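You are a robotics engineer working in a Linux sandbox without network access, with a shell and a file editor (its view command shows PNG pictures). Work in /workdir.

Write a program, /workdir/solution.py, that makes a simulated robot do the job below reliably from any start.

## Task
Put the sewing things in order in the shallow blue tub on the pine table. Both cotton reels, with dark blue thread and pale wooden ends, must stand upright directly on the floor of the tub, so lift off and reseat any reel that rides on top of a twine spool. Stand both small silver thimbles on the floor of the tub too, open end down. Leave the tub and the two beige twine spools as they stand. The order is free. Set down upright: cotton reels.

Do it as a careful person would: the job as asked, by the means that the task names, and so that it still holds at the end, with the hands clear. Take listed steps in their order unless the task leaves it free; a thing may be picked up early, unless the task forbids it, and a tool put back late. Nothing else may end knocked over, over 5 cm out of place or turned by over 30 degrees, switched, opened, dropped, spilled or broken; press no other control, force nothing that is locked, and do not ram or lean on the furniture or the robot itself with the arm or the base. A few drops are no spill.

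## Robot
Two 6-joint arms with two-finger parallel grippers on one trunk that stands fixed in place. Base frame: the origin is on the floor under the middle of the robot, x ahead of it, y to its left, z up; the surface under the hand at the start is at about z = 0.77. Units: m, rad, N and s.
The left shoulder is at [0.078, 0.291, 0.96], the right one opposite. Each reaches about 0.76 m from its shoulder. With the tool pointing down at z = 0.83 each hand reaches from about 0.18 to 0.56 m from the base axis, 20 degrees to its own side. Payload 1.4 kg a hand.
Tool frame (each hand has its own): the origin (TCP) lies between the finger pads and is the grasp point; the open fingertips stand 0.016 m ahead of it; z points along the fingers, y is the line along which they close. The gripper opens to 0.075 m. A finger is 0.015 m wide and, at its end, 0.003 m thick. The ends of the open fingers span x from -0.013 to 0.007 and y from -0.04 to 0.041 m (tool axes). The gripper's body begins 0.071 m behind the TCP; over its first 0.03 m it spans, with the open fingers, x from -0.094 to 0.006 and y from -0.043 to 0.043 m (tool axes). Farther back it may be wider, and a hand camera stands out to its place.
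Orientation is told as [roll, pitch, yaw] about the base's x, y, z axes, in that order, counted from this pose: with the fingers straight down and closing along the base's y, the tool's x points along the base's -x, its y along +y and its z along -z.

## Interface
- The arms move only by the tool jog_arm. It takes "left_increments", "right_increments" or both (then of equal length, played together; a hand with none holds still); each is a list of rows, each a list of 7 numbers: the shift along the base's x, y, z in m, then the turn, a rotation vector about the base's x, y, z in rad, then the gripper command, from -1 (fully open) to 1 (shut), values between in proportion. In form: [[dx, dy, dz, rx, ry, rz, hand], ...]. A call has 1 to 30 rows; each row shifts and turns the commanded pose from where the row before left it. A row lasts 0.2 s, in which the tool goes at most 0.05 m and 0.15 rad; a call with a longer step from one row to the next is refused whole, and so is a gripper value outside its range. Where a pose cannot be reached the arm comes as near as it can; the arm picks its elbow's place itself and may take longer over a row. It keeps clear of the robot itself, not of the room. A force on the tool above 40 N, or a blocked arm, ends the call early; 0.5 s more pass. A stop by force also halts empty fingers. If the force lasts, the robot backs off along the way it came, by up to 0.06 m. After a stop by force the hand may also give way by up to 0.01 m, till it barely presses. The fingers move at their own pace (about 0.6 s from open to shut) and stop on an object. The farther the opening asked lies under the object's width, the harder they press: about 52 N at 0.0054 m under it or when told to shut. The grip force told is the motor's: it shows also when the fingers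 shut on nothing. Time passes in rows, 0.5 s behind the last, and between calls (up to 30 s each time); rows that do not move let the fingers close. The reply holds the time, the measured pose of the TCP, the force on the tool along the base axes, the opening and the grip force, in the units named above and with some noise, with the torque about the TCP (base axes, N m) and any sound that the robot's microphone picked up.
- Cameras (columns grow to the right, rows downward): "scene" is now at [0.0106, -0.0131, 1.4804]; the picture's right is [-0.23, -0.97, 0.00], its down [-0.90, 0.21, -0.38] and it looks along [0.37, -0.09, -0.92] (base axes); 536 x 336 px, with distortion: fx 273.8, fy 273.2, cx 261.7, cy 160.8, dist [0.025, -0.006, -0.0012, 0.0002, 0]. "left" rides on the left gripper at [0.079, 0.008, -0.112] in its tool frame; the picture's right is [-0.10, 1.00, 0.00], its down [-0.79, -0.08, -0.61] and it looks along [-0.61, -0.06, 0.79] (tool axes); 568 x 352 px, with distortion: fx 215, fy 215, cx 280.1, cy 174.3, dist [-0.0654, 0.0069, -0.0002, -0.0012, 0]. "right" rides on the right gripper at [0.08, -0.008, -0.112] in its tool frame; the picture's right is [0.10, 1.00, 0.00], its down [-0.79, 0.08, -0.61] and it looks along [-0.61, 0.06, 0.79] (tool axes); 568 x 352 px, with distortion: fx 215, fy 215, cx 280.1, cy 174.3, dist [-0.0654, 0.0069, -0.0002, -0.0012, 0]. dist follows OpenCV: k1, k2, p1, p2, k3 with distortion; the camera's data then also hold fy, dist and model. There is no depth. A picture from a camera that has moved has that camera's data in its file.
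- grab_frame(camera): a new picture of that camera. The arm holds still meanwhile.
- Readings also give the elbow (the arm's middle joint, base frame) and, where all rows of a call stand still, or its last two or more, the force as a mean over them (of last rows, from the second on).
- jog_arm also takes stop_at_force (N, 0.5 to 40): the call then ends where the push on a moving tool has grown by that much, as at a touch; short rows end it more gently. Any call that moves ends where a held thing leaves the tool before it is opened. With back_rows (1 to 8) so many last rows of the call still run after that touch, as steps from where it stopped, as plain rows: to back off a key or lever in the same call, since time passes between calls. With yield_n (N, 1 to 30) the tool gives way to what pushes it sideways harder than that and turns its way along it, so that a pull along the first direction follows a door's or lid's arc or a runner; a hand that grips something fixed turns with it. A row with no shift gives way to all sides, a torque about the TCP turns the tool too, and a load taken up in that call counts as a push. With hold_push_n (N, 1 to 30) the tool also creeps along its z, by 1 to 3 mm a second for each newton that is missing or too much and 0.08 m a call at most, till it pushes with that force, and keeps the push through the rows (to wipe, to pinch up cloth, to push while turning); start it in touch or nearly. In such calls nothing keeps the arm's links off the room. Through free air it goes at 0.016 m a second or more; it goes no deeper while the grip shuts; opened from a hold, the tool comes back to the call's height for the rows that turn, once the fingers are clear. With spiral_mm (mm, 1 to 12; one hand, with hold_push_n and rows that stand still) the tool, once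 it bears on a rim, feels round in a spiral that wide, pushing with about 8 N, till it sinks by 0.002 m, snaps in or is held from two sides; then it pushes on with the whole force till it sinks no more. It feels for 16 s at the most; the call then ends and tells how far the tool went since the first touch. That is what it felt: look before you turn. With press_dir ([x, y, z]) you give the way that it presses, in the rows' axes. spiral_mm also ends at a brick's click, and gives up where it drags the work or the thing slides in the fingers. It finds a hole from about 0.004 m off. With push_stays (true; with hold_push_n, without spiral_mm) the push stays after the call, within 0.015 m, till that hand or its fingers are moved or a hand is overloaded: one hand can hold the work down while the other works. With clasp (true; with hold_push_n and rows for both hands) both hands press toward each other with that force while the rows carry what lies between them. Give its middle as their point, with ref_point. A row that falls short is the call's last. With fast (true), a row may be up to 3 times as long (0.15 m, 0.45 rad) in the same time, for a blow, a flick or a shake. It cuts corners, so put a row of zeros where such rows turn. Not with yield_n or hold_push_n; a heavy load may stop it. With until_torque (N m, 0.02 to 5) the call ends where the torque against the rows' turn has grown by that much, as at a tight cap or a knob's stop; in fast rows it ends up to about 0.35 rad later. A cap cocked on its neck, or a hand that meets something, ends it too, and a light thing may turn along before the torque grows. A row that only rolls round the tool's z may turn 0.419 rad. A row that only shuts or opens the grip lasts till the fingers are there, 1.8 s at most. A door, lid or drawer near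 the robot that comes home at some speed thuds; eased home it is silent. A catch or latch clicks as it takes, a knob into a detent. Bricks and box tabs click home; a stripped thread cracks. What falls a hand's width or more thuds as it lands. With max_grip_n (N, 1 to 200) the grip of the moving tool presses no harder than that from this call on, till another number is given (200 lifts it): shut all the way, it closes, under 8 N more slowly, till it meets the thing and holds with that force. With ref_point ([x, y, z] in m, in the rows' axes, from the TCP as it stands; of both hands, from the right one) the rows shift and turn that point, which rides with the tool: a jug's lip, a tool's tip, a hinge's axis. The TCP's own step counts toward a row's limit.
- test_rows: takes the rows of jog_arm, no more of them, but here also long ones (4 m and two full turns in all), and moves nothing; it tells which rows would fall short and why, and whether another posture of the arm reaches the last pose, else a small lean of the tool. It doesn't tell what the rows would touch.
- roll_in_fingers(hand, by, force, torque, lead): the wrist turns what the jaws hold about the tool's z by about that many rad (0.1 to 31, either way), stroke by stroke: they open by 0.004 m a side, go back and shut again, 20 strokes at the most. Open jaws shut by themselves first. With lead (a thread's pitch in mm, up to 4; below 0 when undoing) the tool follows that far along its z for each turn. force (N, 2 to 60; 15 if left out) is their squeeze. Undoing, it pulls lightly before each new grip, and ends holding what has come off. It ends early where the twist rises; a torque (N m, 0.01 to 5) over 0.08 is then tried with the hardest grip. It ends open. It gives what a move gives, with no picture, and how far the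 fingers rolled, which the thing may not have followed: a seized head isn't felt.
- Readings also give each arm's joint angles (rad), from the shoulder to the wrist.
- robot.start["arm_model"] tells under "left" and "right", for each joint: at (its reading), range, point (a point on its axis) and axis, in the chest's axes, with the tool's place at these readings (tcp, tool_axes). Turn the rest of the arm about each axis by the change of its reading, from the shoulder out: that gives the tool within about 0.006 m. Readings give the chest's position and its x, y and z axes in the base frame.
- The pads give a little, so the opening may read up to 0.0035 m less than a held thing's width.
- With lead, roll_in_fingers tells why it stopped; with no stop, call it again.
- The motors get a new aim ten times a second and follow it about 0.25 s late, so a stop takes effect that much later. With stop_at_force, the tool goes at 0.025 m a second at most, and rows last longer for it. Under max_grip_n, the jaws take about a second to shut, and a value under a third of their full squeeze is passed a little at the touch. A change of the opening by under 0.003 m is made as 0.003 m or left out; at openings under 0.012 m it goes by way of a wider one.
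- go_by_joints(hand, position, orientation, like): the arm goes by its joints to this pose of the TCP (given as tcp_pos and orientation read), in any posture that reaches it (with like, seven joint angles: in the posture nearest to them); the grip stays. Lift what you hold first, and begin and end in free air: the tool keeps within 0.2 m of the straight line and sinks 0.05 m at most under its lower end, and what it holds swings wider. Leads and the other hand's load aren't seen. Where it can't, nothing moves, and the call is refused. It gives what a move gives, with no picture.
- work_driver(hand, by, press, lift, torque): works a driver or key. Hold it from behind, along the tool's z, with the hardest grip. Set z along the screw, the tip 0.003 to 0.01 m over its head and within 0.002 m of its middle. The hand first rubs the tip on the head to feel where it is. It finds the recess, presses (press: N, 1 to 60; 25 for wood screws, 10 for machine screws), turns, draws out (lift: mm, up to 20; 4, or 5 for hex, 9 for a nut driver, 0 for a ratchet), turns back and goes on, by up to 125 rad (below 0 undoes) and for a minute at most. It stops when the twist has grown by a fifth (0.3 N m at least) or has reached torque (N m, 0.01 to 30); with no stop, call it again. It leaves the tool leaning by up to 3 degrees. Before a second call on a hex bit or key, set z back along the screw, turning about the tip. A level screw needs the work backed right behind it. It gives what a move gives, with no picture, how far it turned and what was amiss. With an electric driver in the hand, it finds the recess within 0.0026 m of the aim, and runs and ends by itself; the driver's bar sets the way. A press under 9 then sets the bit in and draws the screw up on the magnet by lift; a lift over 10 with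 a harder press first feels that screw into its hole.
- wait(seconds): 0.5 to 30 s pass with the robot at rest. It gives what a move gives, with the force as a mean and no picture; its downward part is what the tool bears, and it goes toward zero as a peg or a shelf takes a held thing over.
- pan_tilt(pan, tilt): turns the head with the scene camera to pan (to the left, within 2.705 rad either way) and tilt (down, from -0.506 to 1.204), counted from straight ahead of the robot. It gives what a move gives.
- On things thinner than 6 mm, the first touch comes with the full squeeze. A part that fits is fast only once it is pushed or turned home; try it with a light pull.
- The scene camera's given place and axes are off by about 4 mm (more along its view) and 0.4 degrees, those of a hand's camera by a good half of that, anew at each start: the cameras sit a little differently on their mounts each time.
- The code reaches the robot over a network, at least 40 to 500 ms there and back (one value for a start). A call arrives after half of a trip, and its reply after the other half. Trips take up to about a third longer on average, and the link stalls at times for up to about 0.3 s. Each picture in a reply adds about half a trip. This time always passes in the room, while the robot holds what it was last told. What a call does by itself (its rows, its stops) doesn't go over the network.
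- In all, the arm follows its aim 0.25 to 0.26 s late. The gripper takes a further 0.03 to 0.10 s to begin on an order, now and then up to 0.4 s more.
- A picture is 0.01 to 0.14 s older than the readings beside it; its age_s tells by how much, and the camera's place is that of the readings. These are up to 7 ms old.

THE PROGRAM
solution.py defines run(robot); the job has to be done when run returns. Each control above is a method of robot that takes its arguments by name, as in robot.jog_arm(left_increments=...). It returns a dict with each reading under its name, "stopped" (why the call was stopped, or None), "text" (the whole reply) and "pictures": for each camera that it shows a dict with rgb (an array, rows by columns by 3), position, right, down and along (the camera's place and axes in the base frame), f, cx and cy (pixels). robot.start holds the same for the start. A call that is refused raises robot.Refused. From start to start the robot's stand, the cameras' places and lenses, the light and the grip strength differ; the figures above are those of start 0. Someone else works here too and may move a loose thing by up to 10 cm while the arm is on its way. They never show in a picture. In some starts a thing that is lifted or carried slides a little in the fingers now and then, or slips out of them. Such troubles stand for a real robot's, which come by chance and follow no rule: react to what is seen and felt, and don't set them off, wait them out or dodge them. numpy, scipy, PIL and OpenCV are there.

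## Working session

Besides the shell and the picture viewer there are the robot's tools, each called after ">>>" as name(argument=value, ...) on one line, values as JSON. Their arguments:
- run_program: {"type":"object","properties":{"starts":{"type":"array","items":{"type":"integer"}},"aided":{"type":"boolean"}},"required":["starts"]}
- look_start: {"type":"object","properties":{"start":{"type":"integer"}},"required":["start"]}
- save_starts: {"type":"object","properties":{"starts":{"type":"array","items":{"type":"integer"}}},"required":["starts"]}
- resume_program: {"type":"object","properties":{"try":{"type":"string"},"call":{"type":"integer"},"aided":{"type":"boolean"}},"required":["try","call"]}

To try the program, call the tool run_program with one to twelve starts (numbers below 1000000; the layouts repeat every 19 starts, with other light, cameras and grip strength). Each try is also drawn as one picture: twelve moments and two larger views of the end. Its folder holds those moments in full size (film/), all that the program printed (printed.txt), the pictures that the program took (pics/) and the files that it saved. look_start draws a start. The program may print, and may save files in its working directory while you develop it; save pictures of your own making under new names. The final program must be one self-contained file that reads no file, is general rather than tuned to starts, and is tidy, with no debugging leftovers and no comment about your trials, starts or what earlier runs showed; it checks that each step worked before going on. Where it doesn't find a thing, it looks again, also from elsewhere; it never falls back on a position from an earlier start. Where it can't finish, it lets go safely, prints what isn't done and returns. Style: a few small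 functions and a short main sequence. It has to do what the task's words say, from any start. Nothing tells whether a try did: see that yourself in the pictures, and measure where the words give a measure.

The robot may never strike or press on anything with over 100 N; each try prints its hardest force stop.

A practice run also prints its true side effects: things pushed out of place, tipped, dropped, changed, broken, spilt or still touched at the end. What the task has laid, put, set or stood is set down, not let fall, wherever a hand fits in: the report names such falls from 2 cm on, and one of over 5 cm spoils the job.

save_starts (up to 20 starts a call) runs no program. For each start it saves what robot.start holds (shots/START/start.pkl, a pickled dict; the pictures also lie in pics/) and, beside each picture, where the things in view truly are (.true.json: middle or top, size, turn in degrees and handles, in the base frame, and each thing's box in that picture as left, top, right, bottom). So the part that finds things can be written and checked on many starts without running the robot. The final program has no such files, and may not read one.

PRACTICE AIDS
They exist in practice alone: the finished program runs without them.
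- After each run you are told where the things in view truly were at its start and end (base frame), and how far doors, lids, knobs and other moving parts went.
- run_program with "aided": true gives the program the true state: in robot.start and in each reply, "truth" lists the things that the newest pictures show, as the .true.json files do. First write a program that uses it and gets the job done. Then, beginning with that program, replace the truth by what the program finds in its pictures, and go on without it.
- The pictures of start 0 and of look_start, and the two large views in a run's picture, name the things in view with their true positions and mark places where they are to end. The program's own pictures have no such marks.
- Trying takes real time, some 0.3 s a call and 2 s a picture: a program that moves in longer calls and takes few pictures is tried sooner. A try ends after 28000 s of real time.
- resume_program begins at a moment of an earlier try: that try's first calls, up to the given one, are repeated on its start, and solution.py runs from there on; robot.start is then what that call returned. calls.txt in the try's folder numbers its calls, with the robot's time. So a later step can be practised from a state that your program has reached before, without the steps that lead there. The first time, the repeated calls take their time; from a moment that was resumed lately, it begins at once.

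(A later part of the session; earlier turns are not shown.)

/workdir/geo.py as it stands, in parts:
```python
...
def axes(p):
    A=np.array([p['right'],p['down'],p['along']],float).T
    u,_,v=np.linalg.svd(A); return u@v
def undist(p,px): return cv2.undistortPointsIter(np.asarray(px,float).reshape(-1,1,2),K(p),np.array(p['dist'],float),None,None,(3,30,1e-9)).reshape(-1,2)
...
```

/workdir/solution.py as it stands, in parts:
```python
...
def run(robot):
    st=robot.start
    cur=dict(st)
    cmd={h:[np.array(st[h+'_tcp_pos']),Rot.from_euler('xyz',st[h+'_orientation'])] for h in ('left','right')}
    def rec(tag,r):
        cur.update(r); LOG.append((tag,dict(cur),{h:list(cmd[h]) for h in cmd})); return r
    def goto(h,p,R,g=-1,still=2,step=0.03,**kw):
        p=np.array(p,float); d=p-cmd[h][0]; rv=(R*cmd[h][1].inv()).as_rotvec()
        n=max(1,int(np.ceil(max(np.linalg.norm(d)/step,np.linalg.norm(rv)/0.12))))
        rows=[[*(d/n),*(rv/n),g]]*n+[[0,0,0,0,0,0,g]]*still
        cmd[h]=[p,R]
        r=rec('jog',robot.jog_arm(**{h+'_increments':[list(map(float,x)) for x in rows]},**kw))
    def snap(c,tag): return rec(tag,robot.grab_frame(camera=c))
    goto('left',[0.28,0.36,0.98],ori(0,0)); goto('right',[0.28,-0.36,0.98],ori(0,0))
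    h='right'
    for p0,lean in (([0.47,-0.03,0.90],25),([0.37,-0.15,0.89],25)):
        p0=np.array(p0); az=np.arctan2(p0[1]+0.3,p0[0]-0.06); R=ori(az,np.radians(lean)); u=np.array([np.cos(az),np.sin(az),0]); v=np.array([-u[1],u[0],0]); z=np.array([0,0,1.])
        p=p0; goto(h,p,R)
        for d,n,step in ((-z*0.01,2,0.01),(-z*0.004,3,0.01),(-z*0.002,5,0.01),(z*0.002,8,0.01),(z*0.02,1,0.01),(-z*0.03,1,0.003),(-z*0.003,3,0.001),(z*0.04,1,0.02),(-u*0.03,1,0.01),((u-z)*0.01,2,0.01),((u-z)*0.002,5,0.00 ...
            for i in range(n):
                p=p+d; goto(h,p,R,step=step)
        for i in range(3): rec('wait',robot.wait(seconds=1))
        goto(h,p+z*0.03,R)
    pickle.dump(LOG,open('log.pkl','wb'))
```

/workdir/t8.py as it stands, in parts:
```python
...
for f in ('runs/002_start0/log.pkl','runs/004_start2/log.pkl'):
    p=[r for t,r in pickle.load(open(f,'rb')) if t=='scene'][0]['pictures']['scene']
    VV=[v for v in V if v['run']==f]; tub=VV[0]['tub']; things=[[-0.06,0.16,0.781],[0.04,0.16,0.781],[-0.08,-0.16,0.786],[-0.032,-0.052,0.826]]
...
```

View /workdir/view/a.png

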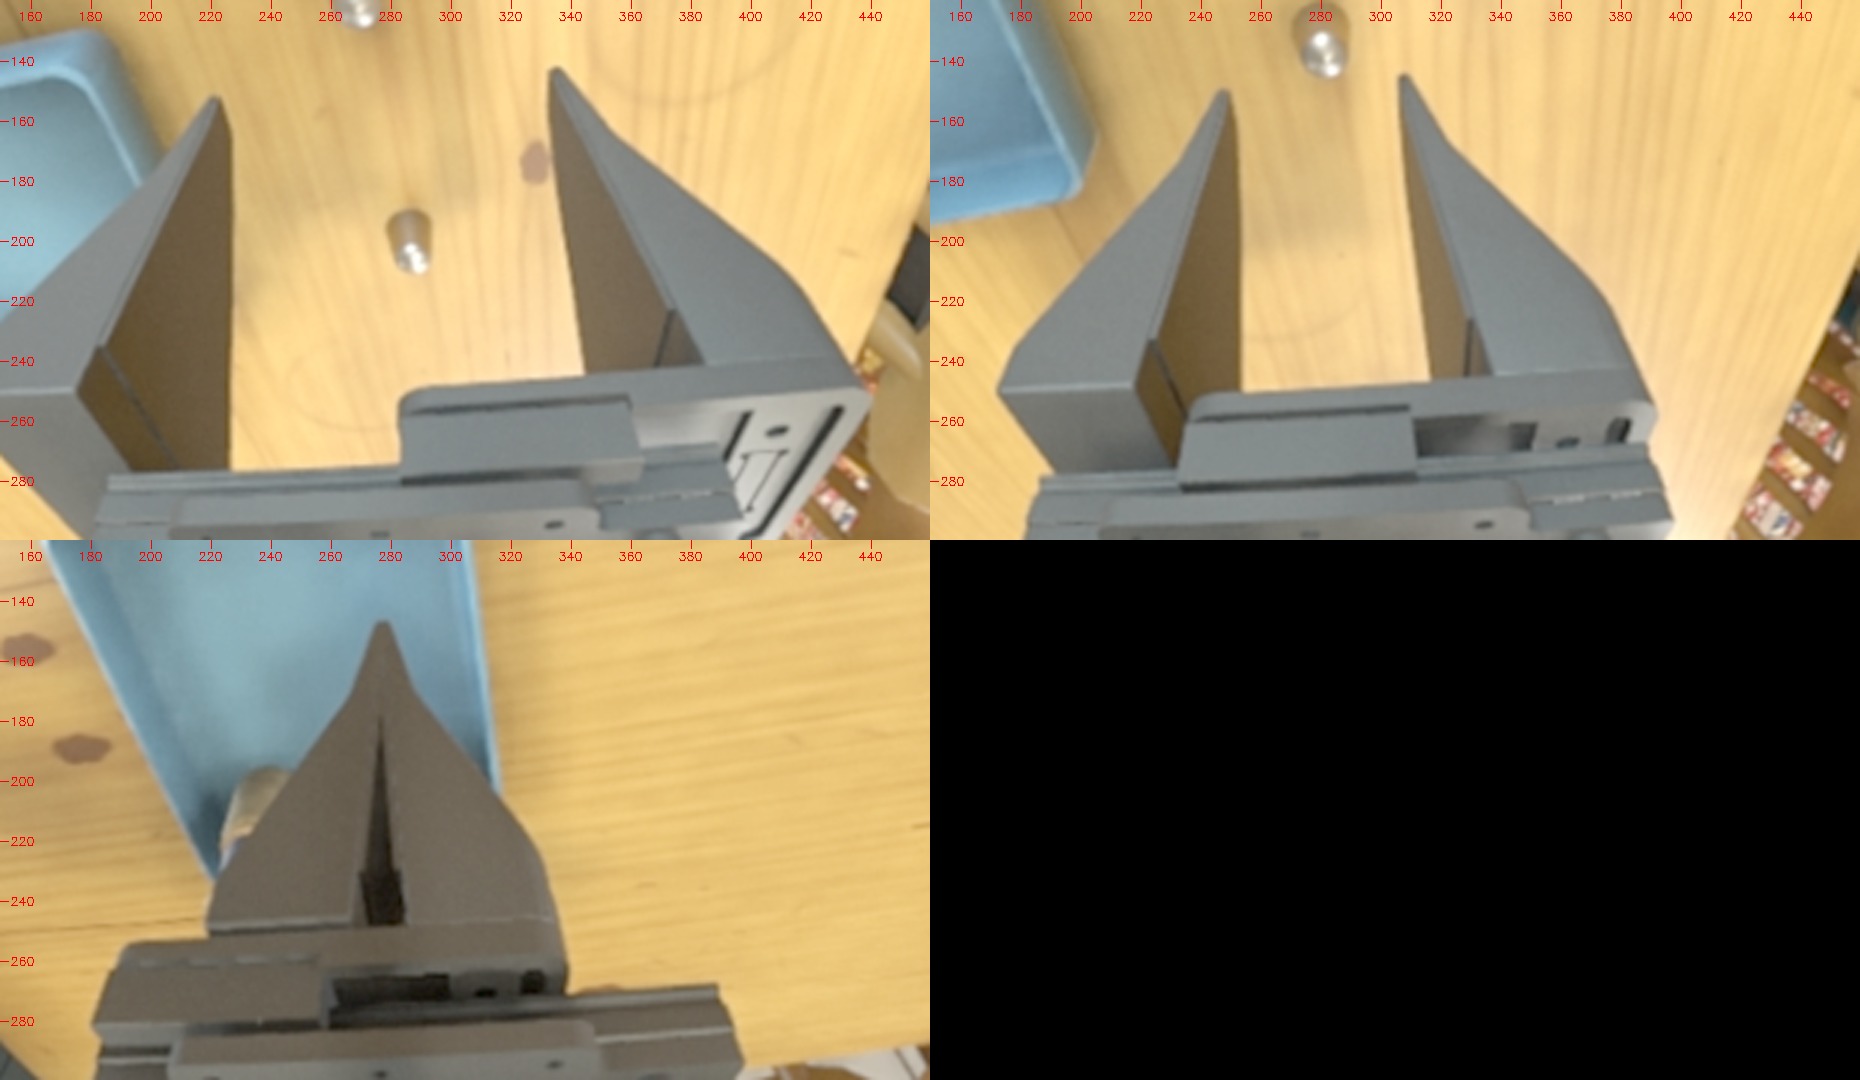

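```bash
cd /workdir; python3 - <<'E'
from gt import *; from kin import DOWN
np.set_printoptions(suppress=True,precision=1)
V,_,_=pickle.load(open('gt3.pkl','rb'))
v=[v for v in V if v['hand']=='left' and v['tag']=='th' and '002' in v['run']][0]; p=v['p']
T=Rot.from_euler('xyz',v['r']['left_orientation']).as_matrix()@DOWN
A=T.T@axes(p); c=T.T@(p['position']-v['tcp']); print(c*1000,A)
def tri(obs,side):
    M=np.zeros((3,3));b=np.zeros(3)
    for px,g in obs:
        d=A@np.r_[undist(p,[px])[0],1]; d/=np.linalg.norm(d); o=c-[0,side*g/2,0]; P=np.eye(3)-np.outer(d,d); M+=P; b+=P@o
    return np.linalg.solve(M,b)*1000
print('tipR',tri([((335,142),.0751),((308,144.5),.0381),((278.5,147),0)],1))
print('tipL',tri([((221.5,152),.0751),((247.5,149.5),.0381),((275.5,147),0)],-1))
print('kink',tri([((354,163.5),.0751),((322,167),.0381),((288,170),0)],1))
print('knee',tri([((413,210),.0751),((373,216),.0381),((328,220),0)],1))
print('base',tri([((431,238),.0751),((385,242),.0381),((335,246),0)],1))
print('padend',tri([((373,223),.0751),((329,226),.0381),((283,230),0)],1))
print('far tip corner L',tri([((227,165),.0751),((251.5,162),.0381)],-1))
# far edge of the inner face, assumed in the plane y=-gap/2
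for px in [(222,152),(227,165),(227.5,200),(227,240),(226.5,275),(205,190),(184,235)]:
    d=A@np.r_[undist(p,[px])[0],1]; print(px,(c+d*(-0.0376-c[1])/d[1])*1000)
for px in [(333,143),(332.5,155),(337,190),(344,243),(352,180),(373,223)]:
    d=A@np.r_[undist(p,[px])[0],1]; print(px,(c+d*(0.0376-c[1])/d[1])*1000)
E
```

```text
[  80.1    8.5 -111.9] [[-0.1 -0.8 -0.6]
 [ 1.  -0.1 -0.1]
 [ 0.  -0.6  0.8]]
tipR [ 7.5  0.1 12.8]
tipL [ 6.5 -2.3 14.4]
kink [  7.2   5.7 -13. ]
knee [  6.2  22.2 -49.9]
base [  6.2  22.6 -63.6]
padend [  7.    2.5 -54.8]
far tip corner L [-6.7 -2.3 17.8]
(222, 152) [  9.1 -37.6   9.6]
(227, 165) [ -2.9 -37.6  11.5]
(227.5, 200) [-19.1 -37.6  -7.1]
(227, 240) [-34.2 -37.6 -28.6]
(226.5, 275) [-46.1 -37.6 -46.2]
(205, 190) [ 10.4 -37.6 -29.6]
(184, 235) [ 12.2 -37.6 -59. ]
(333, 143) [ 3.2 37.6 19.3]
(332.5, 155) [-6.4 37.6 18.7]
(337, 190) [-21.9  37.6  -1.8]
(344, 243) [-41.6  37.6 -30.9]
(352, 180) [  9.2  37.6 -28.8]
(373, 223) [ 12.5  37.6 -59. ]
```

```bash
cd /workdir; cat > wrap.py <<'E'


# ---------------- development wrapper ----------------
import pickle as _pickle
_run = run
class _Proxy:
    def __init__(self, robot):
        self._r = robot; self.start = robot.start; self.Refused = robot.Refused; self.log = [('start', {}, robot.start)]
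    def __getattr__(self, name):
        def call(**kw):
            r = getattr(self._r, name)(**kw); self.log.append((name, kw, r)); return r
        return call
def run(robot):
    p = _Proxy(robot)
    try: _run(p)
    finally: _pickle.dump(p.log, open('log.pkl', 'wb'))
E
cat > aided.py <<'E'
import cv2
import numpy as np
from scipy.optimize import least_squares
from scipy.spatial.transform import Rotation
np.set_printoptions(suppress=True,precision=4,linewidth=160)
TABLE, FLOOR, RIM, SPOOL_TOP = 0.770, 0.774, 0.800, 0.810
UP = np.array([0., 0., 1.])

def turn(v): return Rotation.from_rotvec(v).as_matrix()
def attitude(yaw, lean): return turn([0, 0, yaw]) @ turn([0, -lean, 0])

class View:
    def __init__(self, pic):
        self.rgb = pic["rgb"].astype(np.float32)
        self.K = np.array([[pic["f"], 0, pic["cx"]], [0, pic.get("fy", pic["f"]), pic["cy"]], [0, 0, 1.]])
        self.dist = np.array(pic.get("dist", np.zeros(5)), float)
        self.axes = Rotation.from_matrix(np.array([pic["right"], pic["down"], pic["along"]]).T).as_matrix()
        self.eye = np.array(pic["position"], float)
    def flat(self, px):
        return cv2.undistortPoints(np.asarray(px, float).reshape(-1, 1, 2), self.K, self.dist)[:, 0]

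def rounded(a, b, r, z):
    t = (np.arange(4)[:, None] + np.linspace(0, 1, 6)).ravel() * np.pi / 2
    c = np.repeat([[1, 1], [-1, 1], [-1, -1], [1, -1]], 6, 0) * [a - r, b - r]
    return np.c_[c + r * np.c_[np.cos(t), np.sin(t)], np.full(24, z)]
TUB = np.vstack([rounded(.065, .085, .0104, RIM - .0007), rounded(.0623, .0823, .0104, TABLE)])

def hull_gap(corners, pts):
    h = corners[cv2.convexHull(corners.astype(np.float32), returnPoints=False)[:, 0]]
    n = (np.roll(h, -1, 0) - h)[:, ::-1] * [1, -1]
    n /= np.linalg.norm(n, axis=1, keepdims=True) + 1e-12
    return (pts @ n.T - (h * n).sum(1)).max(1)

def tub_edge(view):
    r, g, b = cv2.split(cv2.GaussianBlur(view.rgb, (0, 0), .7))
    c = (b - r) / (b + r + 10)
    blue = cv2.morphologyEx(((c > .14) & ((g - r) / (g + r + 10) > .09) & (b > 50)).astype(np.uint8), cv2.MORPH_OPEN, np.ones((3, 3)))
    n, lab, st, _ = cv2.connectedComponentsWithStats(blue)
    if n < 2: return np.zeros((0, 2))
    m = np.isin(lab, 1 + np.flatnonzero(st[1:, 4] > .08 * st[1:, 4].max()))
    hull = cv2.convexHull(np.argwhere(m)[:, ::-1].astype(np.int32))[:, 0].astype(float)
    P, N = [], []
    for a, e in zip(hull, np.roll(hull, -1, 0) - hull):
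        L = np.linalg.norm(e)
        for s in np.arange(0, L, 2.): P.append(a + e * s / L); N.append([e[1] / L, -e[0] / L])
    P, N = np.array(P), np.array(N)
    s = np.arange(-6, 14.01, .5)
    X = (P[:, None] + N[:, None] * s[:, None]).astype(np.float32)
    d, cc, rr = (cv2.remap(i, X, None, cv2.INTER_LINEAR) for i in (b - r, c, r))
    fall = np.maximum(-np.gradient(d, axis=1), 0)
    k = 6 + fall[:, 6:-10].argmax(1); i = np.arange(len(k))
    w = fall ** 2 * (abs(s - s[k][:, None]) <= 2)
    wood = np.median(r[c < -.25])
    ok = (cc[i, k + 6] < -.2) & (rr[i, k + 10] > .5 * wood) & (cc[i, k - 6] > 0) & (cc[:, :8].max(1) > .14)
    return (P + N * ((w * s).sum(1) / (w.sum(1) + 1e-9))[:, None])[ok]

def robust_fit(residual, x0, sigma):
    x = x0
    for scale in (8, 3, 1, .5):
        w = 1 / np.sqrt(1 + (residual(x) / scale) ** 2) / max(scale, 1)
        x = least_squares(lambda y: np.r_[w * residual(y), (y - x0) / sigma], x, x_scale=sigma).x
    return x, residual(x)

class Arm:
    def __init__(self, robot, side):
        self.robot, self.side = robot, side
        self.sign = 1 if side == "left" else -1
        self.shoulder = np.array([.06, .3 * self.sign, 0])
        self.error, self.known = np.zeros(6), False
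        self.grip = -1.
        self.read(robot.start); self.aim = (self.raw_pos, self.raw_rot)
    def read(self, r):
        self.reply = r
        self.raw_pos = np.array(r[self.side + "_tcp_pos"])
        self.raw_rot = Rotation.from_euler("xyz", r[self.side + "_orientation"]).as_matrix()
        self.gap = r[self.side + "_finger_gap"]
    @property
    def pos(self): return self.raw_pos + self.error[:3]
    @property
    def rot(self): return turn(self.error[3:]) @ self.raw_rot
    def jog(self, shift=np.zeros(3), twist=np.zeros(3), step=.03, rest=1, **kw):
        n = int(min(28, max(1, np.ceil(np.linalg.norm(shift) / step), np.ceil(np.linalg.norm(twist) / .1))))
        rows = [[*map(float, np.r_[shift, twist] / n), self.grip]] * n + [[0.] * 6 + [self.grip]] * rest
        r = self.robot.jog_arm(**{self.side + "_increments": rows}, **kw); self.read(r)
        self.aim = (self.aim[0] + shift, turn(twist) @ self.aim[1])
        if r["stopped"] or "out of reach" in r["text"]:
            print("STOP", r["stopped"], [l for l in r["text"].split("\n") if "reach" in l])
            self.aim = (self.raw_pos, self.raw_rot)
        odd = [l for l in r["text"].split("\n") if not l.startswith(("left_", "right_", "time", "chest", "head")) and "joints allow" not in l]
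        print(r["time_s"], self.side, "pos", self.pos, "gap", self.gap, r[self.side + "_finger_force"], "F", r[self.side + "_wrist_force"], odd)
    def go(self, pos, rot, **kw):
        self.jog(pos - self.error[:3] - self.aim[0], Rotation.from_matrix(turn(-self.error[3:]) @ rot @ self.aim[1].T).as_rotvec(), **kw)
    def steer(self, pos, rot, **kw):
        self.jog(pos - self.pos, Rotation.from_matrix(rot @ self.rot.T).as_rotvec(), **kw)
    def set_gap(self, gap, **kw):
        self.grip = float(np.clip(1 - 2 * gap / .0755, -1, 1)); self.jog(rest=3, **kw)
    def look(self, tub):
        r = self.robot.grab_frame(camera=self.side); v = View(r["pictures"][self.side]); v.truth = r.get("truth", [])
        u = v.flat(tub_edge(v))
        def pose(x): return turn(x[3:]) @ v.axes, self.raw_pos + x[:3] + turn(x[3:]) @ (v.eye - self.raw_pos)
        def res(x):
            R, t = pose(x); C = (tub - t) @ R
            return hull_gap(C[:, :2] / np.maximum(C[:, 2:], .01), u) * v.K[0, 0]
        if len(u) > 15:
            self.error, e = robust_fit(res, self.error, np.repeat([.003, .01] if self.known else [.008, .08], 3)); self.known = True
            print("  look", len(u), np.median(abs(e)).round(2), (self.error[:3] * 1000).round(1), np.degrees(self.error[3:]).round(1))
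        v.axes, v.eye = pose(self.error)
        return v
    def bearing(self, p): return np.arctan2(*(p - self.shoulder)[1::-1])
    def span(self, p): return np.linalg.norm((p - self.shoulder)[:2])
    def park(self):
        self.go(np.r_[self.pos[:2], max(self.pos[2], .88)], self.rot)
        self.grip = -1.
        self.go(np.array([.28, .36 * self.sign, .98]), np.eye(3), step=.045)

def nearest(view, name, p):
    T = [t for t in view.truth if t["name"] == name and "centre" in t]
    return min(T, key=lambda t: np.linalg.norm(np.array(t["centre"]) - p)) if T else None

def run(robot):
    arms = {s: Arm(robot, s) for s in ("left", "right")}
    for a in arms.values(): a.park()
    robot.pan_tilt(pan=0., tilt=1.05)
    slots = {"cotton reel": [(.028, 0), (-.03, 0)], "thimble": [(.028, .05), (-.03, .05)]}
    for attempt in range(8):
        T = robot.grab_frame(camera="scene")["truth"]
        mid = np.array([*[t for t in T if "top" in t][0]["top"][:2], 0]); tub = TUB + mid
        things = [t for t in T if t["name"] in slots]
        print([(t["name"], t["centre"], t["tilt"]) for t in things])
        inside = lambda t: (abs(np.array(t["centre"]) - mid)[:2] < [.06, .08]).all() and t["foot_top_z"][0] < .78
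        todo = sorted([t for t in things if not inside(t) and t["tilt"] < 10], key=lambda t: -t["centre"][2])
        if not todo: break
        t = todo[0]; name = t["name"]; p = np.array(t["centre"]); reel = name != "thimble"
        slot = max([mid + [*s, FLOOR] for s in slots[name]], key=lambda s: min([np.linalg.norm((s - o["centre"])[:2]) for o in things if inside(o)] + [.04]))
        arm = arms["right" if p[1] + slot[1] < .08 + 0 * mid[1] and reel else "left"]
        lean = np.radians(np.clip((max(arm.span(p), arm.span(slot)) - .44) / .0045, 18, 35))
        if not arm.known:
            q = mid - .02 * np.array([np.cos(arm.bearing(mid)), np.sin(arm.bearing(mid)), 0])
            for z in (.90, .885): arm.go(q + z * UP, attitude(arm.bearing(mid), np.radians(25))); arm.look(tub)
        def tcp_for(foot, yaw): return foot + UP * (.024 if reel else .0215) - .003 * np.array([np.cos(yaw), np.sin(yaw), 0])
        arm.grip = 1 - 2 * (.05 if reel else .042) / .0755
        yaw = arm.bearing(p) * .6; R = attitude(yaw, lean)
        foot = np.r_[p[:2], t["foot_top_z"][0]]
        arm.go(np.r_[tcp_for(foot, yaw)[:2], max(.88, foot[2] + .085)], R)
        for k in range(2):
            t = nearest(arm.look(tub), name, p) or t; p = np.array(t["centre"]); foot = np.r_[p[:2], t["foot_top_z"][0]]
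            arm.go(tcp_for(foot, yaw) + UP * (.055, .035)[k], R)
        for dz in (.022, .009, 0):
            if dz > .01: arm.look(tub)
            arm.steer(tcp_for(foot, yaw) + UP * dz, R, step=.005)
        print("grasp err", (arm.pos - tcp_for(foot, yaw)) * 1000); arm.look(tub)
        arm.set_gap(0, max_grip_n=15); v = arm.look(tub); print("TRUE", nearest(v, name, p))
        hold = arm.pos - foot
        arm.go(np.r_[arm.pos[:2], max(.83, foot[2] + .025) + hold[2]], R, step=.012); v = arm.look(tub); print("TRUE", nearest(v, name, arm.pos))
        yaw2 = arm.bearing(slot) * .6; R2 = attitude(yaw2, lean); hold = turn([0, 0, yaw2 - yaw]) @ hold
        if arm.gap > .008:
            arm.go(np.r_[(slot + hold)[:2], arm.aim[0][2] + arm.error[2]], R2, step=.015); v = arm.look(tub); print("TRUE", nearest(v, name, arm.pos))
        if arm.gap > .008:
            arm.go(slot + hold + UP * .03, R2, step=.008)
            for dz in (.02, .008, 0):
                if dz > .01: arm.look(tub)
                arm.steer(slot + hold + UP * dz, R2, step=.004)
            v = arm.look(tub); print("TRUE", nearest(v, name, arm.pos), "slot", slot)
            arm.set_gap(.041 if reel else .030); v = arm.look(tub); print("TRUE", nearest(v, name, arm.pos))
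        else: print("LOST")
        arm.go(np.r_[arm.pos[:2], .88], R2, step=.012); arm.set_gap(.075); arm.look(tub)
        arm.park()
E
cat aided.py wrap.py > solution.py
```

```text
(no output)
```

>>> run_program(starts=[0], aided=true)

```text
start 0: the program ran to its end; ended at 168 s after 134 calls; force stops 0; side effects: none; picture: runs/006_start0/film.png
truly, at the start (base frame, m): cotton reel middle [0.418, -0.012, 0.826], turned 90.0 degrees; tablet tub top [0.45, 0.04, 0.774], turned 90.0 degrees; cotton reel middle [0.37, -0.12, 0.786], turned 90.0 degrees; thimble middle [0.39, 0.2, 0.781], turned 90.0 degrees; thimble middle [0.49, 0.2, 0.781], turned 90.0 degrees; twine spool middle [0.418, -0.012, 0.792], turned 90.0 degrees; twine spool middle [0.482, -0.012, 0.792], turned 90.0 degrees; tablet tub middle [0.45, 0.04, 0.785], turned 90.0 degrees
truly, at the end (base frame, m): cotton reel middle [0.474, 0.038, 0.79], turned 90.0 degrees; tablet tub top [0.45, 0.04, 0.774], turned 90.0 degrees; cotton reel middle [0.419, 0.038, 0.79], turned 98.0 degrees; thimble middle [0.478, 0.092, 0.785], turned 84.0 degrees; thimble middle [0.422, 0.089, 0.785], turned 78.0 degrees; tablet tub middle [0.45, 0.04, 0.785], turned 90.0 degrees; twine spool middle [0.418, -0.011, 0.792], turned 90.0 degrees; twine spool middle [0.482, -0.012, 0.792], turned 90.0 degrees
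[ 0.1  0.7 -5.1] [ 5.1  1.6 -3.1]
137.7 left pos [0.4882 0.2001 0.8132] gap 0.0414 0.0 F [0.6, -0.6, 1.0] []
139.2 left pos [0.4886 0.1999 0.8018] gap 0.0414 0.1 F [-0.2, 0.5, 1.9] []
140.7 left pos [0.4877 0.2017 0.7911] gap 0.0414 0.1 F [-0.1, -0.6, 2.0] []
grasp err [ 0.6725  1.2412 -0.3657]
  look 91 0.09 [ 1.9  0.1 -5.7] [ 5.1  1.3 -3.3]
144.1 left pos [0.4883 0.2013 0.7891] gap 0.0163 9.2 F [-1.6, 0.2, 0.9] []
  look 85 0.07 [ 2.2  0.2 -5.6] [ 5.   1.3 -3.4]
TRUE {'name': 'thimble', 'centre': [0.49, 0.202, 0.781], 'size': [0.019, 0.019, 0.022], 'yaw': 89.0, 'tilt': 0, 'foot_top_z': [0.77, 0.792]}
146.5 left pos [0.4869 0.2005 0.8399] gap 0.0163 8.7 F [0.8, 0.3, -1.3] []
  look 91 0.1 [ 0.4  2.3 -5.8] [ 5.1  1.3 -3.2]
TRUE {'name': 'thimble', 'centre': [0.488, 0.203, 0.831], 'size': [0.019, 0.019, 0.022], 'yaw': 89.0, 'tilt': 2, 'foot_top_z': [0.82, 0.842]}
149.5 left pos [0.4198 0.0904 0.8446] gap 0.0163 8.6 F [5.8, -2.6, -0.9] []
  look 178 0.13 [ 4.4  7.9 -5.8] [ 6.   0.8 -2.8]
TRUE {'name': 'thimble', 'centre': [0.427, 0.095, 0.835], 'size': [0.019, 0.019, 0.022], 'yaw': 79.0, 'tilt': 1, 'foot_top_z': [0.824, 0.846]}
151.5 left pos [0.4222 0.0914 0.8285] gap 0.0163 9.1 F [-0.3, -0.3, 2.0] []
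  look 144 0.11 [ 5.   8.  -4.8] [ 6.3  0.7 -2.5]
153.7 left pos [0.4192 0.0905 0.8122] gap 0.0163 9.1 F [0.2, -0.8, 1.8] []
155.2 left pos [0.4183 0.0915 0.8019] gap 0.0163 9.0 F [0.1, -0.1, 1.4] []
157.2 left pos [0.4183 0.0906 0.7948] gap 0.0163 14.4 F [0.7, 0.4, 2.2] []
  look 141 0.14 [ 4.1  7.8 -4.6] [ 6.2  0.7 -2.5]
TRUE {'name': 'thimble', 'centre': [0.422, 0.089, 0.785], 'size': [0.019, 0.019, 0.022], 'yaw': 78.0, 'tilt': 1, 'foot_top_z': [0.774, 0.796]} slot [0.42  0.09  0.774]
159.2 left pos [0.4175 0.0908 0.7948] gap 0.0303 0.2 F [0.0, -0.3, 2.5] []
  look 114 0.16 [ 4.   7.6 -4.8] [ 6.2  0.7 -2.4]
TRUE {'name': 'thimble', 'centre': [0.422, 0.089, 0.785], 'size': [0.019, 0.019, 0.022], 'yaw': 78.0, 'tilt': 0, 'foot_top_z': [0.774, 0.796]}
162.0 left pos [0.4165 0.092  0.8704] gap 0.0303 0.0 F [-0.1, -0.4, -1.8] []
163.7 left pos [0.4168 0.0922 0.8705] gap 0.0744 0.1 F [-0.3, -0.2, -1.9] []
  look 195 0.09 [ 4.1  6.7 -5.8] [ 6.   0.7 -3. ]
165.1 left pos [0.4172 0.0919 0.8745] gap 0.0744 0.0 F [-1.8, 0.2, -1.0] []
167.6 left pos [0.2787 0.3575 0.978 ] gap 0.0744 0.0 F [-0.3, 0.0, -2.1] []
[('cotton reel', [0.474, 0.038, 0.79], 0), ('cotton reel', [0.419, 0.038, 0.79], 0), ('thimble', [0.478, 0.092, 0.785], 0), ('thimble', [0.422, 0.089, 0.785], 0)]
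```

```bash
cd /workdir; sed -n '6,62p' runs/006_start0/printed.txt | sed "s/'size': \[[^]]*\], //; s/'name': //" | cut -c1-150
```

```text
11.7 right pos [0.435  0.0277 0.9023] gap 0.0751 0.2 F [-4.6, -4.6, -2.4] []
  look 210 0.09 [ 2.  -3.6 -4.1] [-2.9 -0.3 -0.9]
13.1 right pos [0.4345 0.0274 0.881 ] gap 0.0751 0.1 F [3.3, 2.5, 1.6] []
  look 218 0.08 [ 1.1 -3.1 -4.8] [-3.  -0.2 -0.9]
15.1 right pos [ 0.4149 -0.008   0.8914] gap 0.05 0.1 F [4.1, 3.2, -0.2] []
  look 207 0.1 [ 0.9 -0.9 -4.3] [-3.  -0.2 -0.4]
16.5 right pos [ 0.4132 -0.0116  0.8855] gap 0.05 0.1 F [3.7, 4.2, 0.0] []
  look 197 0.1 [ 1.1 -1.8 -3.6] [-2.9 -0.1 -0.3]
17.9 right pos [ 0.4151 -0.0111  0.8733] gap 0.05 0.1 F [-0.9, -1.4, 0.4] []
  look 198 0.11 [ 1.3 -2.2 -3.1] [-2.8 -0.1 -0.3]
19.9 right pos [ 0.4156 -0.0125  0.8589] gap 0.05 0.0 F [-1.7, -0.1, 2.5] []
21.6 right pos [ 0.4149 -0.0133  0.8424] gap 0.05 0.1 F [0.8, 0.0, 1.8] []
22.9 right pos [ 0.4159 -0.0124  0.8339] gap 0.05 0.0 F [0.0, 0.6, 1.7] []
grasp err [ 0.6886  0.8125 -0.0716]
  look 153 0.27 [ 0.5 -3.  -2. ] [-3.1 -0.2 -0.7]
26.5 right pos [ 0.4151 -0.0139  0.8333] gap 0.027 13.6 F [-2.2, -0.9, 0.9] []
  look 172 0.18 [-0.1 -2.7 -1.1] [-3.4 -0.5 -0.8]
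TRUE {'cotton reel', 'centre': [0.419, -0.014, 0.826], 'yaw': 90.0, 'tilt': 3, 'foot_top_z': [0.809, 0.843]}
28.3 right pos [ 0.4108 -0.0147  0.8514] gap 0.027 13.3 F [0.9, 0.9, -2.0] []
  look 181 0.13 [-0.4 -3.  -1.5] [-3.8 -0.5 -0.9]
TRUE {'cotton reel', 'centre': [0.415, -0.015, 0.843], 'yaw': 90.0, 'tilt': 3, 'foot_top_z': [0.826, 0.86]}
30.7 right pos [0.4734 0.0374 0.8646] gap 0.027 13.6 F [-6.2, -4.5, -0.7] []
  look 228 0.13 [ 2.6 -3.5 -3.9] [-2.7 -0.  -0.6]
TRUE {'cotton reel', 'centre': [0.479, 0.038, 0.856], 'yaw': 90.0, 'tilt': 4, 'foot_top_z': [0.839, 0.873]}
32.7 right pos [0.4757 0.0385 0.8364] gap 0.027 13.7 F [0.7, 0.5, 1.9] []
  look 241 0.1 [ 3.1 -4.7 -4.1] [-2.6  0.  -0.6]
34.9 right pos [0.4752 0.0388 0.819 ] gap 0.027 13.3 F [1.2, -0.2, 2.2] []
36.6 right pos [0.4726 0.0381 0.8038] gap 0.027 13.1 F [-1.6, -2.2, 0.3] []
37.9 right pos [0.4721 0.0373 0.7959] gap 0.027 14.0 F [-4.3, -4.3, 1.3] []
  look 210 0.07 [ 2.8 -4.7 -3.9] [-2.7 -0.1 -0.5]
TRUE {'cotton reel', 'centre': [0.474, 0.038, 0.791], 'yaw': 90.0, 'tilt': 2, 'foot_top_z': [0.774, 0.807]} slot [0.478 0.04  0.774]
39.9 right pos [0.4739 0.0395 0.7961] gap 0.0411 0.0 F [-0.8, -0.3, 1.4] []
  look 217 0.08 [ 2.9 -5.  -4.2] [-2.7 -0.1 -0.4]
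TRUE {'cotton reel', 'centre': [0.474, 0.038, 0.79], 'yaw': 90.0, 'tilt': 0, 'foot_top_z': [0.774, 0.806]}
42.7 right pos [0.4725 0.0384 0.8698] gap 0.0411 0.0 F [-1.5, -1.2, -2.2] []
44.4 right pos [0.4724 0.0386 0.87  ] gap 0.074 0.0 F [2.4, 0.8, -1.7] []
  look 238 0.14 [ 4.  -4.3 -4.9] [-2.5  0.4 -0.2]
45.9 right pos [0.4738 0.04   0.8807] gap 0.074 0.0 F [6.1, 5.3, 1.2] []
49.0 right pos [ 0.2792 -0.3566  0.9822] gap 0.074 0.0 F [1.4, 0.2, -0.4] []
[('cotton reel', [0.474, 0.038, 0.79], 0), ('cotton reel', [0.37, -0.12, 0.786], 0), ('thimble', [0.39, 0.2, 0.781], 0), ('thimble', [0.49, 0.2, 0.781
52.1 right pos [ 0.3613 -0.1226  0.8824] gap 0.0503 0.1 F [-2.6, -2.7, 0.9] []
  look 97 0.08 [ 2.7 -4.4 -4.3] [-2.1  0.1 -0.2]
53.8 right pos [ 0.3675 -0.1188  0.8544] gap 0.0503 0.1 F [-1.0, 0.3, 1.7] []
  look 98 0.12 [ 2.2 -6.3 -4. ] [-1.9  0.  -0.2]
55.2 right pos [ 0.3674 -0.1183  0.8334] gap 0.0503 0.1 F [-0.4, -0.4, 1.8] []
  look 100 0.15 [ 2.3 -6.7 -3.6] [-2.   0.  -0.2]
57.2 right pos [ 0.368  -0.121   0.8167] gap 0.0503 0.0 F [-0.3, 0.8, 2.2] []
58.7 right pos [ 0.3651 -0.1231  0.8009] gap 0.0503 0.1 F [-0.7, 0.4, 0.9] []
60.0 right pos [ 0.3673 -0.121   0.7954] gap 0.0503 0.1 F [-1.6, -2.1, 1.4] []
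grasp err [ 0.1483 -0.0636  1.3944]
  look 105 0.18 [ 1.3 -8.  -3. ] [-2.   0.1  0. ]
63.4 right pos [ 0.3678 -0.1222  0.7954] gap 0.0274 14.1 F [-2.3, -0.8, 1.0] []
  look 116 0.15 [ 1.  -8.6 -3.1] [-1.9  0.2  0.2]
TRUE {'cotton reel', 'centre': [0.37, -0.119, 0.786], 'yaw': 90.0, 'tilt': 0, 'foot_top_z': [0.77, 0.802]}
65.9 right pos [ 0.3634 -0.126   0.8495] gap 0.0274 13.6 F [-0.8, 0.0, -1.9] []
  look 134 0.13 [ 1.2 -7.8 -3.4] [-1.9  0.3  0.2]
TRUE {'cotton reel', 'centre': [0.365, -0.122, 0.839], 'yaw': 90.0, 'tilt': 1, 'foot_top_z': [0.823, 0.856]}
```

>>> run_program(starts=[1,2,3,4,5,6,7,8,9,10,11,12], aided=true)

```text
start 1: the program ran to its end; ended at 183 s after 134 calls; force stops 0; side effects: none; picture: runs/007_start1/film.png
truly, at the start (base frame, m): cotton reel middle [0.368, -0.062, 0.826], turned 90.0 degrees; tablet tub top [0.4, -0.01, 0.774], turned 90.0 degrees; cotton reel middle [0.32, -0.17, 0.786], turned 90.0 degrees; thimble middle [0.34, 0.15, 0.781], turned 90.0 degrees; thimble middle [0.44, 0.15, 0.781], turned 90.0 degrees; twine spool middle [0.368, -0.062, 0.792], turned 90.0 degrees; twine spool middle [0.432, -0.062, 0.792], turned 90.0 degrees; tablet tub middle [0.4, -0.01, 0.785], turned 90.0 degrees
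truly, at the end (base frame, m): cotton reel middle [0.429, -0.014, 0.79], turned 84.0 degrees; tablet tub top [0.4, -0.01, 0.774], turned 90.0 degrees; cotton reel middle [0.369, -0.009, 0.79], turned 100.0 degrees; thimble middle [0.429, 0.038, 0.785], turned 87.0 degrees; thimble middle [0.369, 0.037, 0.785], turned 78.0 degrees; twine spool middle [0.368, -0.062, 0.792], turned 90.0 degrees; twine spool middle [0.432, -0.062, 0.792], turned 90.0 degrees; tablet tub middle [0.4, -0.01, 0.785], turned 90.0 degrees

  look 101 0.08 [ 3.6  3.5 -0.8] [ 1.4 -1.  -1.5]
150.1 left pos [0.4384 0.1512 0.8141] gap 0.0414 0.0 F [0.1, 1.4, 1.7] []
151.7 left pos [0.437  0.151  0.8004] gap 0.0414 0.1 F [-1.3, 0.9, 2.2] []
153.1 left pos [0.4373 0.1507 0.792 ] gap 0.0414 0.0 F [-0.2, 0.1, 1.1] []
grasp err [0.2471 0.0489 0.5025]
  look 55 0.07 [ 4.1  3.8 -1. ] [ 1.5 -1.  -1.4]
157.0 left pos [0.437  0.1511 0.79  ] gap 0.016 9.5 F [-0.1, 0.2, 0.5] []
  look 68 0.07 [ 4.1  5.  -1.3] [ 1.4 -0.9 -1.4]
TRUE {'name': 'thimble', 'centre': [0.44, 0.148, 0.781], 'size': [0.019, 0.019, 0.022], 'yaw': 89.0, 'tilt': 0, 'foot_top_z': [0.77, 0.792]}
159.8 left pos [0.4341 0.1548 0.842 ] gap 0.016 9.7 F [-0.5, -1.9, -2.5] []
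  look 92 0.09 [ 3.4  3.1 -1.4] [ 1.5 -0.9 -1.6]
TRUE {'name': 'thimble', 'centre': [0.436, 0.149, 0.833], 'size': [0.019, 0.019, 0.022], 'yaw': 89.0, 'tilt': 1, 'foot_top_z': [0.822, 0.844]}
163.0 left pos [0.3667 0.0447 0.8474] gap 0.016 9.7 F [-0.7, 1.8, -0.1] []
  look 124 0.13 [ 5.3  4.6 -2.7] [ 1.6 -1.  -1.4]
TRUE {'name': 'thimble', 'centre': [0.37, 0.041, 0.837], 'size': [0.019, 0.019, 0.022], 'yaw': 78.0, 'tilt': 1, 'foot_top_z': [0.826, 0.848]}
165.3 left pos [0.3694 0.043  0.828 ] gap 0.016 9.8 F [0.0, -0.3, 2.3] []
  look 102 0.2 [ 5.3  5.  -2. ] [ 1.7 -0.9 -1.3]
167.6 left pos [0.3679 0.0421 0.8145] gap 0.016 9.5 F [0.1, 0.8, 1.6] []
169.4 left pos [0.3674 0.0421 0.8014] gap 0.016 9.4 F [1.0, 0.3, 2.5] []
170.8 left pos [0.3674 0.0423 0.7945] gap 0.016 9.7 F [-0.6, 0.9, 2.3] []
  look 66 0.25 [ 5.   5.7 -1.8] [ 1.8 -0.9 -1.1]
TRUE {'name': 'thimble', 'centre': [0.369, 0.037, 0.785], 'size': [0.019, 0.019, 0.022], 'yaw': 78.0, 'tilt': 0, 'foot_top_z': [0.774, 0.796]} slot [0.37  0.04  0.774]
173.0 left pos [0.3666 0.0432 0.7935] gap 0.03 0.1 F [-0.5, -0.4, 1.9] []
  look 77 0.17 [ 4.7  6.  -2.1] [ 1.8 -0.9 -0.9]
TRUE {'name': 'thimble', 'centre': [0.369, 0.037, 0.785], 'size': [0.019, 0.019, 0.022], 'yaw': 78.0, 'tilt': 0, 'foot_top_z': [0.774, 0.796]}
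176.1 left pos [0.3649 0.0461 0.8724] gap 0.03 0.0 F [0.6, -0.1, -2.5] []
177.9 left pos [0.3644 0.0458 0.8728] gap 0.0749 0.0 F [1.8, -0.7, -1.3] []
  look 110 0.12 [ 5.3  3.3 -3. ] [ 1.7 -1.  -1.4]
179.5 left pos [0.3644 0.0446 0.875 ] gap 0.0749 0.1 F [0.3, -0.5, -1.2] []
182.2 left pos [0.2789 0.3587 0.9796] gap 0.0749 0.1 F [-3.7, -1.5, -2.2] []
[('cotton reel', [0.429, -0.014, 0.79], 0), ('cotton reel', [0.369, -0.009, 0.79], 0), ('thimble', [0.429, 0.038, 0.785], 0), ('thimble', [0.369, 0.037, 0.785], 0)]

start 2: the program ran to its end; ended at 164 s after 134 calls; force stops 0; side effects: none; picture: runs/007_start2/film.png
truly, at the start (base frame, m): cotton reel middle [0.468, -0.062, 0.826], turned 90.0 degrees; tablet tub top [0.5, -0.01, 0.774], turned 90.0 degrees; cotton reel middle [0.42, -0.17, 0.786], turned 90.0 degrees; thimble middle [0.44, 0.15, 0.781], turned 90.0 degrees; thimble middle [0.54, 0.15, 0.781], turned 90.0 degrees; tablet tub middle [0.5, -0.01, 0.785], turned 90.0 degrees; twine spool middle [0.468, -0.062, 0.792], turned 90.0 degrees; twine spool middle [0.532, -0.062, 0.792], turned 90.0 degrees
truly, at the end (base frame, m): cotton reel middle [0.528, -0.008, 0.79], turned 91.0 degrees; tablet tub top [0.5, -0.01, 0.774], turned 90.0 degrees; cotton reel middle [0.463, -0.011, 0.79], turned 109.0 degrees; thimble middle [0.527, 0.04, 0.785], turned 83.0 degrees; thimble middle [0.471, 0.041, 0.785], turned 80.0 degrees; twine spool middle [0.468, -0.062, 0.792], turned 90.0 degrees; twine spool middle [0.532, -0.062, 0.792], turned 90.0 degrees
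0.09 [-3.  -1.2  0.3] [ 2.1 -1.2 -2.5]
134.5 left pos [0.537  0.1496 0.8159] gap 0.0414 0.0 F [-0.4, -1.0, 1.7] []
136.2 left pos [0.5383 0.15   0.8007] gap 0.0414 0.1 F [-0.6, -0.1, 1.2] []
137.6 left pos [0.5359 0.1511 0.7892] gap 0.0414 0.1 F [4.4, -0.8, -0.2] []
grasp err [-1.1542  0.5266 -2.2943]
  look 54 0.06 [-3.1 -1.  -0.1] [ 2.1 -1.1 -2.5]
141.0 left pos [0.5361 0.1521 0.7882] gap 0.017 11.8 F [0.5, 0.0, 1.7] []
  look 56 0.07 [-3.3 -1.4 -0.1] [ 2.2 -1.1 -2.5]
TRUE {'name': 'thimble', 'centre': [0.54, 0.152, 0.781], 'size': [0.019, 0.019, 0.022], 'yaw': 89.0, 'tilt': 0, 'foot_top_z': [0.77, 0.792]}
143.3 left pos [0.5319 0.1528 0.837 ] gap 0.017 12.4 F [0.8, -0.3, -1.4] []
  look 81 0.12 [-3.3 -1.6 -0.4] [ 2.2 -1.1 -2.5]
TRUE {'name': 'thimble', 'centre': [0.536, 0.153, 0.829], 'size': [0.019, 0.019, 0.022], 'yaw': 89.0, 'tilt': 1, 'foot_top_z': [0.818, 0.84]}
146.2 left pos [0.4652 0.0426 0.8425] gap 0.017 11.2 F [6.3, -4.1, -1.4] []
  look 126 0.11 [-2.3 -0.3 -1.1] [ 2.2 -1.3 -2.3]
TRUE {'name': 'thimble', 'centre': [0.47, 0.043, 0.834], 'size': [0.019, 0.019, 0.022], 'yaw': 80.0, 'tilt': 0, 'foot_top_z': [0.823, 0.845]}
148.2 left pos [0.4682 0.042  0.8286] gap 0.017 12.0 F [1.3, -0.7, 0.6] []
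  look 125 0.1 [-2.1  0.2 -0.7] [ 2.2 -1.3 -2.1]
150.5 left pos [0.4659 0.0426 0.8108] gap 0.017 11.5 F [-6.2, 4.7, 0.3] []
152.0 left pos [0.4663 0.0419 0.8017] gap 0.017 11.9 F [-3.8, 3.3, 0.9] []
153.5 left pos [0.4671 0.0424 0.7939] gap 0.017 11.5 F [-0.3, 0.0, 0.9] []
  look 90 0.13 [-2.5  0.5 -0.2] [ 2.2 -1.2 -2.2]
TRUE {'name': 'thimble', 'centre': [0.471, 0.041, 0.787], 'size': [0.019, 0.019, 0.022], 'yaw': 80.0, 'tilt': 1, 'foot_top_z': [0.775, 0.798]} slot [0.47  0.04  0.774]
155.4 left pos [0.4655 0.0429 0.7916] gap 0.03 0.0 F [-3.8, 2.2, 1.7] []
  look 51 0.09 [-2.1  0.3 -0.3] [ 2.2 -1.2 -2.1]
TRUE {'name': 'thimble', 'centre': [0.471, 0.041, 0.785], 'size': [0.019, 0.019, 0.022], 'yaw': 80.0, 'tilt': 0, 'foot_top_z': [0.774, 0.796]}
158.2 left pos [0.4655 0.0436 0.8694] gap 0.03 0.1 F [-0.5, -0.7, -1.3] []
159.9 left pos [0.466  0.0436 0.8719] gap 0.0744 0.1 F [2.3, -1.9, -0.8] []
  look 153 0.07 [-2.5 -0.7 -1.2] [ 2.1 -1.3 -2.3]
161.3 left pos [0.466  0.0434 0.8761] gap 0.0744 0.0 F [-2.3, 1.6, -1.3] []
164.0 left pos [0.2815 0.3602 0.9795] gap 0.0744 0.0 F [-0.8, -0.4, -1.8] []
[('cotton reel', [0.528, -0.008, 0.79], 0), ('cotton reel', [0.463, -0.011, 0.79], 0), ('thimble', [0.527, 0.04, 0.785], 0), ('thimble', [0.471, 0.041, 0.785], 0)]

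start 3: the program ran to its end; ended at 157 s after 134 calls; force stops 0; side effects: none; picture: runs/007_start3/film.png
truly, at the start (base frame, m): cotton reel middle [0.418, -0.062, 0.826], turned 90.0 degrees; tablet tub top [0.45, -0.01, 0.774], turned 90.0 degrees; cotton reel middle [0.37, -0.17, 0.786], turned 90.0 degrees; thimble middle [0.39, 0.15, 0.781], turned 90.0 degrees; thimble middle [0.49, 0.15, 0.781], turned 90.0 degrees; twine spool middle [0.418, -0.062, 0.792], turned 90.0 degrees; twine spool middle [0.482, -0.062, 0.792], turned 90.0 degrees; tablet tub middle [0.45, -0.01, 0.785], turned 90.0 degrees
truly, at the end (base frame, m): cotton reel middle [0.477, -0.008, 0.79], turned 92.0 degrees; tablet tub top [0.45, -0.01, 0.774], turned 90.0 degrees; cotton reel middle [0.42, -0.007, 0.79], turned 106.0 degrees; thimble middle [0.478, 0.042, 0.785], turned 87.0 degrees; thimble middle [0.422, 0.04, 0.785], turned 79.0 degrees; twine spool middle [0.418, -0.062, 0.792], turned 90.0 degrees; twine spool middle [0.482, -0.062, 0.792], turned 90.0 degrees; tablet tub middle [0.45, -0.01, 0.785], turned 90.0 degrees
.5, 1.4] []
  look 136 0.11 [ 6.8  3.4 -4.1] [0.6 2.4 0.3]
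128.2 left pos [0.4855 0.1517 0.8122] gap 0.0419 0.1 F [-3.2, 2.0, 1.0] []
129.6 left pos [0.4894 0.1505 0.8024] gap 0.0419 0.1 F [1.0, 0.1, 1.5] []
131.0 left pos [0.4885 0.1504 0.7926] gap 0.0419 0.0 F [1.1, 1.0, 3.1] []
grasp err [ 1.4838 -0.2399  1.0813]
  look 84 0.05 [ 8.2  4.1 -4.4] [0.5 2.3 0.3]
134.7 left pos [0.4885 0.1513 0.7906] gap 0.0156 14.1 F [-1.8, 1.4, 1.6] []
  look 93 0.07 [ 8.6  4.  -4.5] [0.4 2.4 0.2]
TRUE {'name': 'thimble', 'centre': [0.49, 0.152, 0.781], 'size': [0.019, 0.019, 0.022], 'yaw': 89.0, 'tilt': 0, 'foot_top_z': [0.77, 0.792]}
136.9 left pos [0.4854 0.1535 0.8422] gap 0.0156 13.7 F [-0.7, 0.0, -1.8] []
  look 143 0.1 [ 6.5  3.7 -5. ] [0.5 2.4 0.3]
TRUE {'name': 'thimble', 'centre': [0.486, 0.154, 0.832], 'size': [0.019, 0.019, 0.022], 'yaw': 89.0, 'tilt': 1, 'foot_top_z': [0.82, 0.843]}
139.7 left pos [0.4179 0.0449 0.8469] gap 0.0156 13.9 F [1.2, -0.8, -1.2] []
  look 195 0.1 [ 8.7  8.6 -5.9] [1.6 2.5 0.4]
TRUE {'name': 'thimble', 'centre': [0.423, 0.048, 0.835], 'size': [0.019, 0.019, 0.022], 'yaw': 79.0, 'tilt': 1, 'foot_top_z': [0.824, 0.847]}
141.6 left pos [0.4217 0.0429 0.8314] gap 0.0156 14.0 F [1.6, 0.4, 2.9] []
  look 204 0.14 [ 8.9  8.6 -5.1] [2.  2.5 0.5]
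143.6 left pos [0.4189 0.0421 0.8125] gap 0.0156 14.1 F [-2.0, 1.7, 0.6] []
145.0 left pos [0.4195 0.0406 0.8039] gap 0.0156 14.2 F [1.1, -0.2, 1.7] []
146.4 left pos [0.4183 0.0414 0.7956] gap 0.0156 14.1 F [0.2, 1.0, 1.9] []
  look 157 0.16 [ 9.   9.4 -5. ] [1.9 2.5 0.6]
TRUE {'name': 'thimble', 'centre': [0.422, 0.04, 0.785], 'size': [0.019, 0.019, 0.022], 'yaw': 79.0, 'tilt': 1, 'foot_top_z': [0.774, 0.796]} slot [0.42  0.04  0.774]
148.3 left pos [0.4181 0.0422 0.7945] gap 0.0296 0.0 F [-2.1, 2.5, 1.3] []
  look 153 0.16 [ 8.8  9.6 -5. ] [2.  2.7 0.7]
TRUE {'name': 'thimble', 'centre': [0.422, 0.04, 0.785], 'size': [0.019, 0.019, 0.022], 'yaw': 79.0, 'tilt': 0, 'foot_top_z': [0.774, 0.796]}
150.9 left pos [0.4156 0.0465 0.8734] gap 0.0296 0.0 F [0.7, -0.3, -1.0] []
152.8 left pos [0.4156 0.0464 0.8736] gap 0.0746 0.1 F [2.4, -1.1, -1.5] []
  look 200 0.08 [ 8.4  6.8 -6.1] [2.  2.7 0.6]
153.9 left pos [0.4129 0.0473 0.8754] gap 0.0746 0.1 F [-4.1, 2.5, -1.8] []
156.4 left pos [0.2775 0.3626 0.9795] gap 0.0746 0.1 F [-1.9, -0.5, -2.5] []
[('cotton reel', [0.477, -0.008, 0.79], 0), ('cotton reel', [0.42, -0.007, 0.79], 0), ('thimble', [0.478, 0.042, 0.785], 0), ('thimble', [0.422, 0.04, 0.785], 0)]

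start 4: the program ran to its end; ended at 148 s after 134 calls; force stops 0; side effects: none; picture: runs/007_start4/film.png
truly, at the start (base frame, m): cotton reel middle [0.418, -0.012, 0.826], turned 90.0 degrees; tablet tub top [0.45, 0.04, 0.774], turned 90.0 degrees; cotton reel middle [0.37, -0.12, 0.786], turned 90.0 degrees; thimble middle [0.39, 0.2, 0.781], turned 90.0 degrees; thimble middle [0.49, 0.2, 0.781], turned 90.0 degrees; tablet tub middle [0.45, 0.04, 0.785], turned 90.0 degrees; twine spool middle [0.418, -0.012, 0.792], turned 90.0 degrees; twine spool middle [0.482, -0.012, 0.792], turned 90.0 degrees
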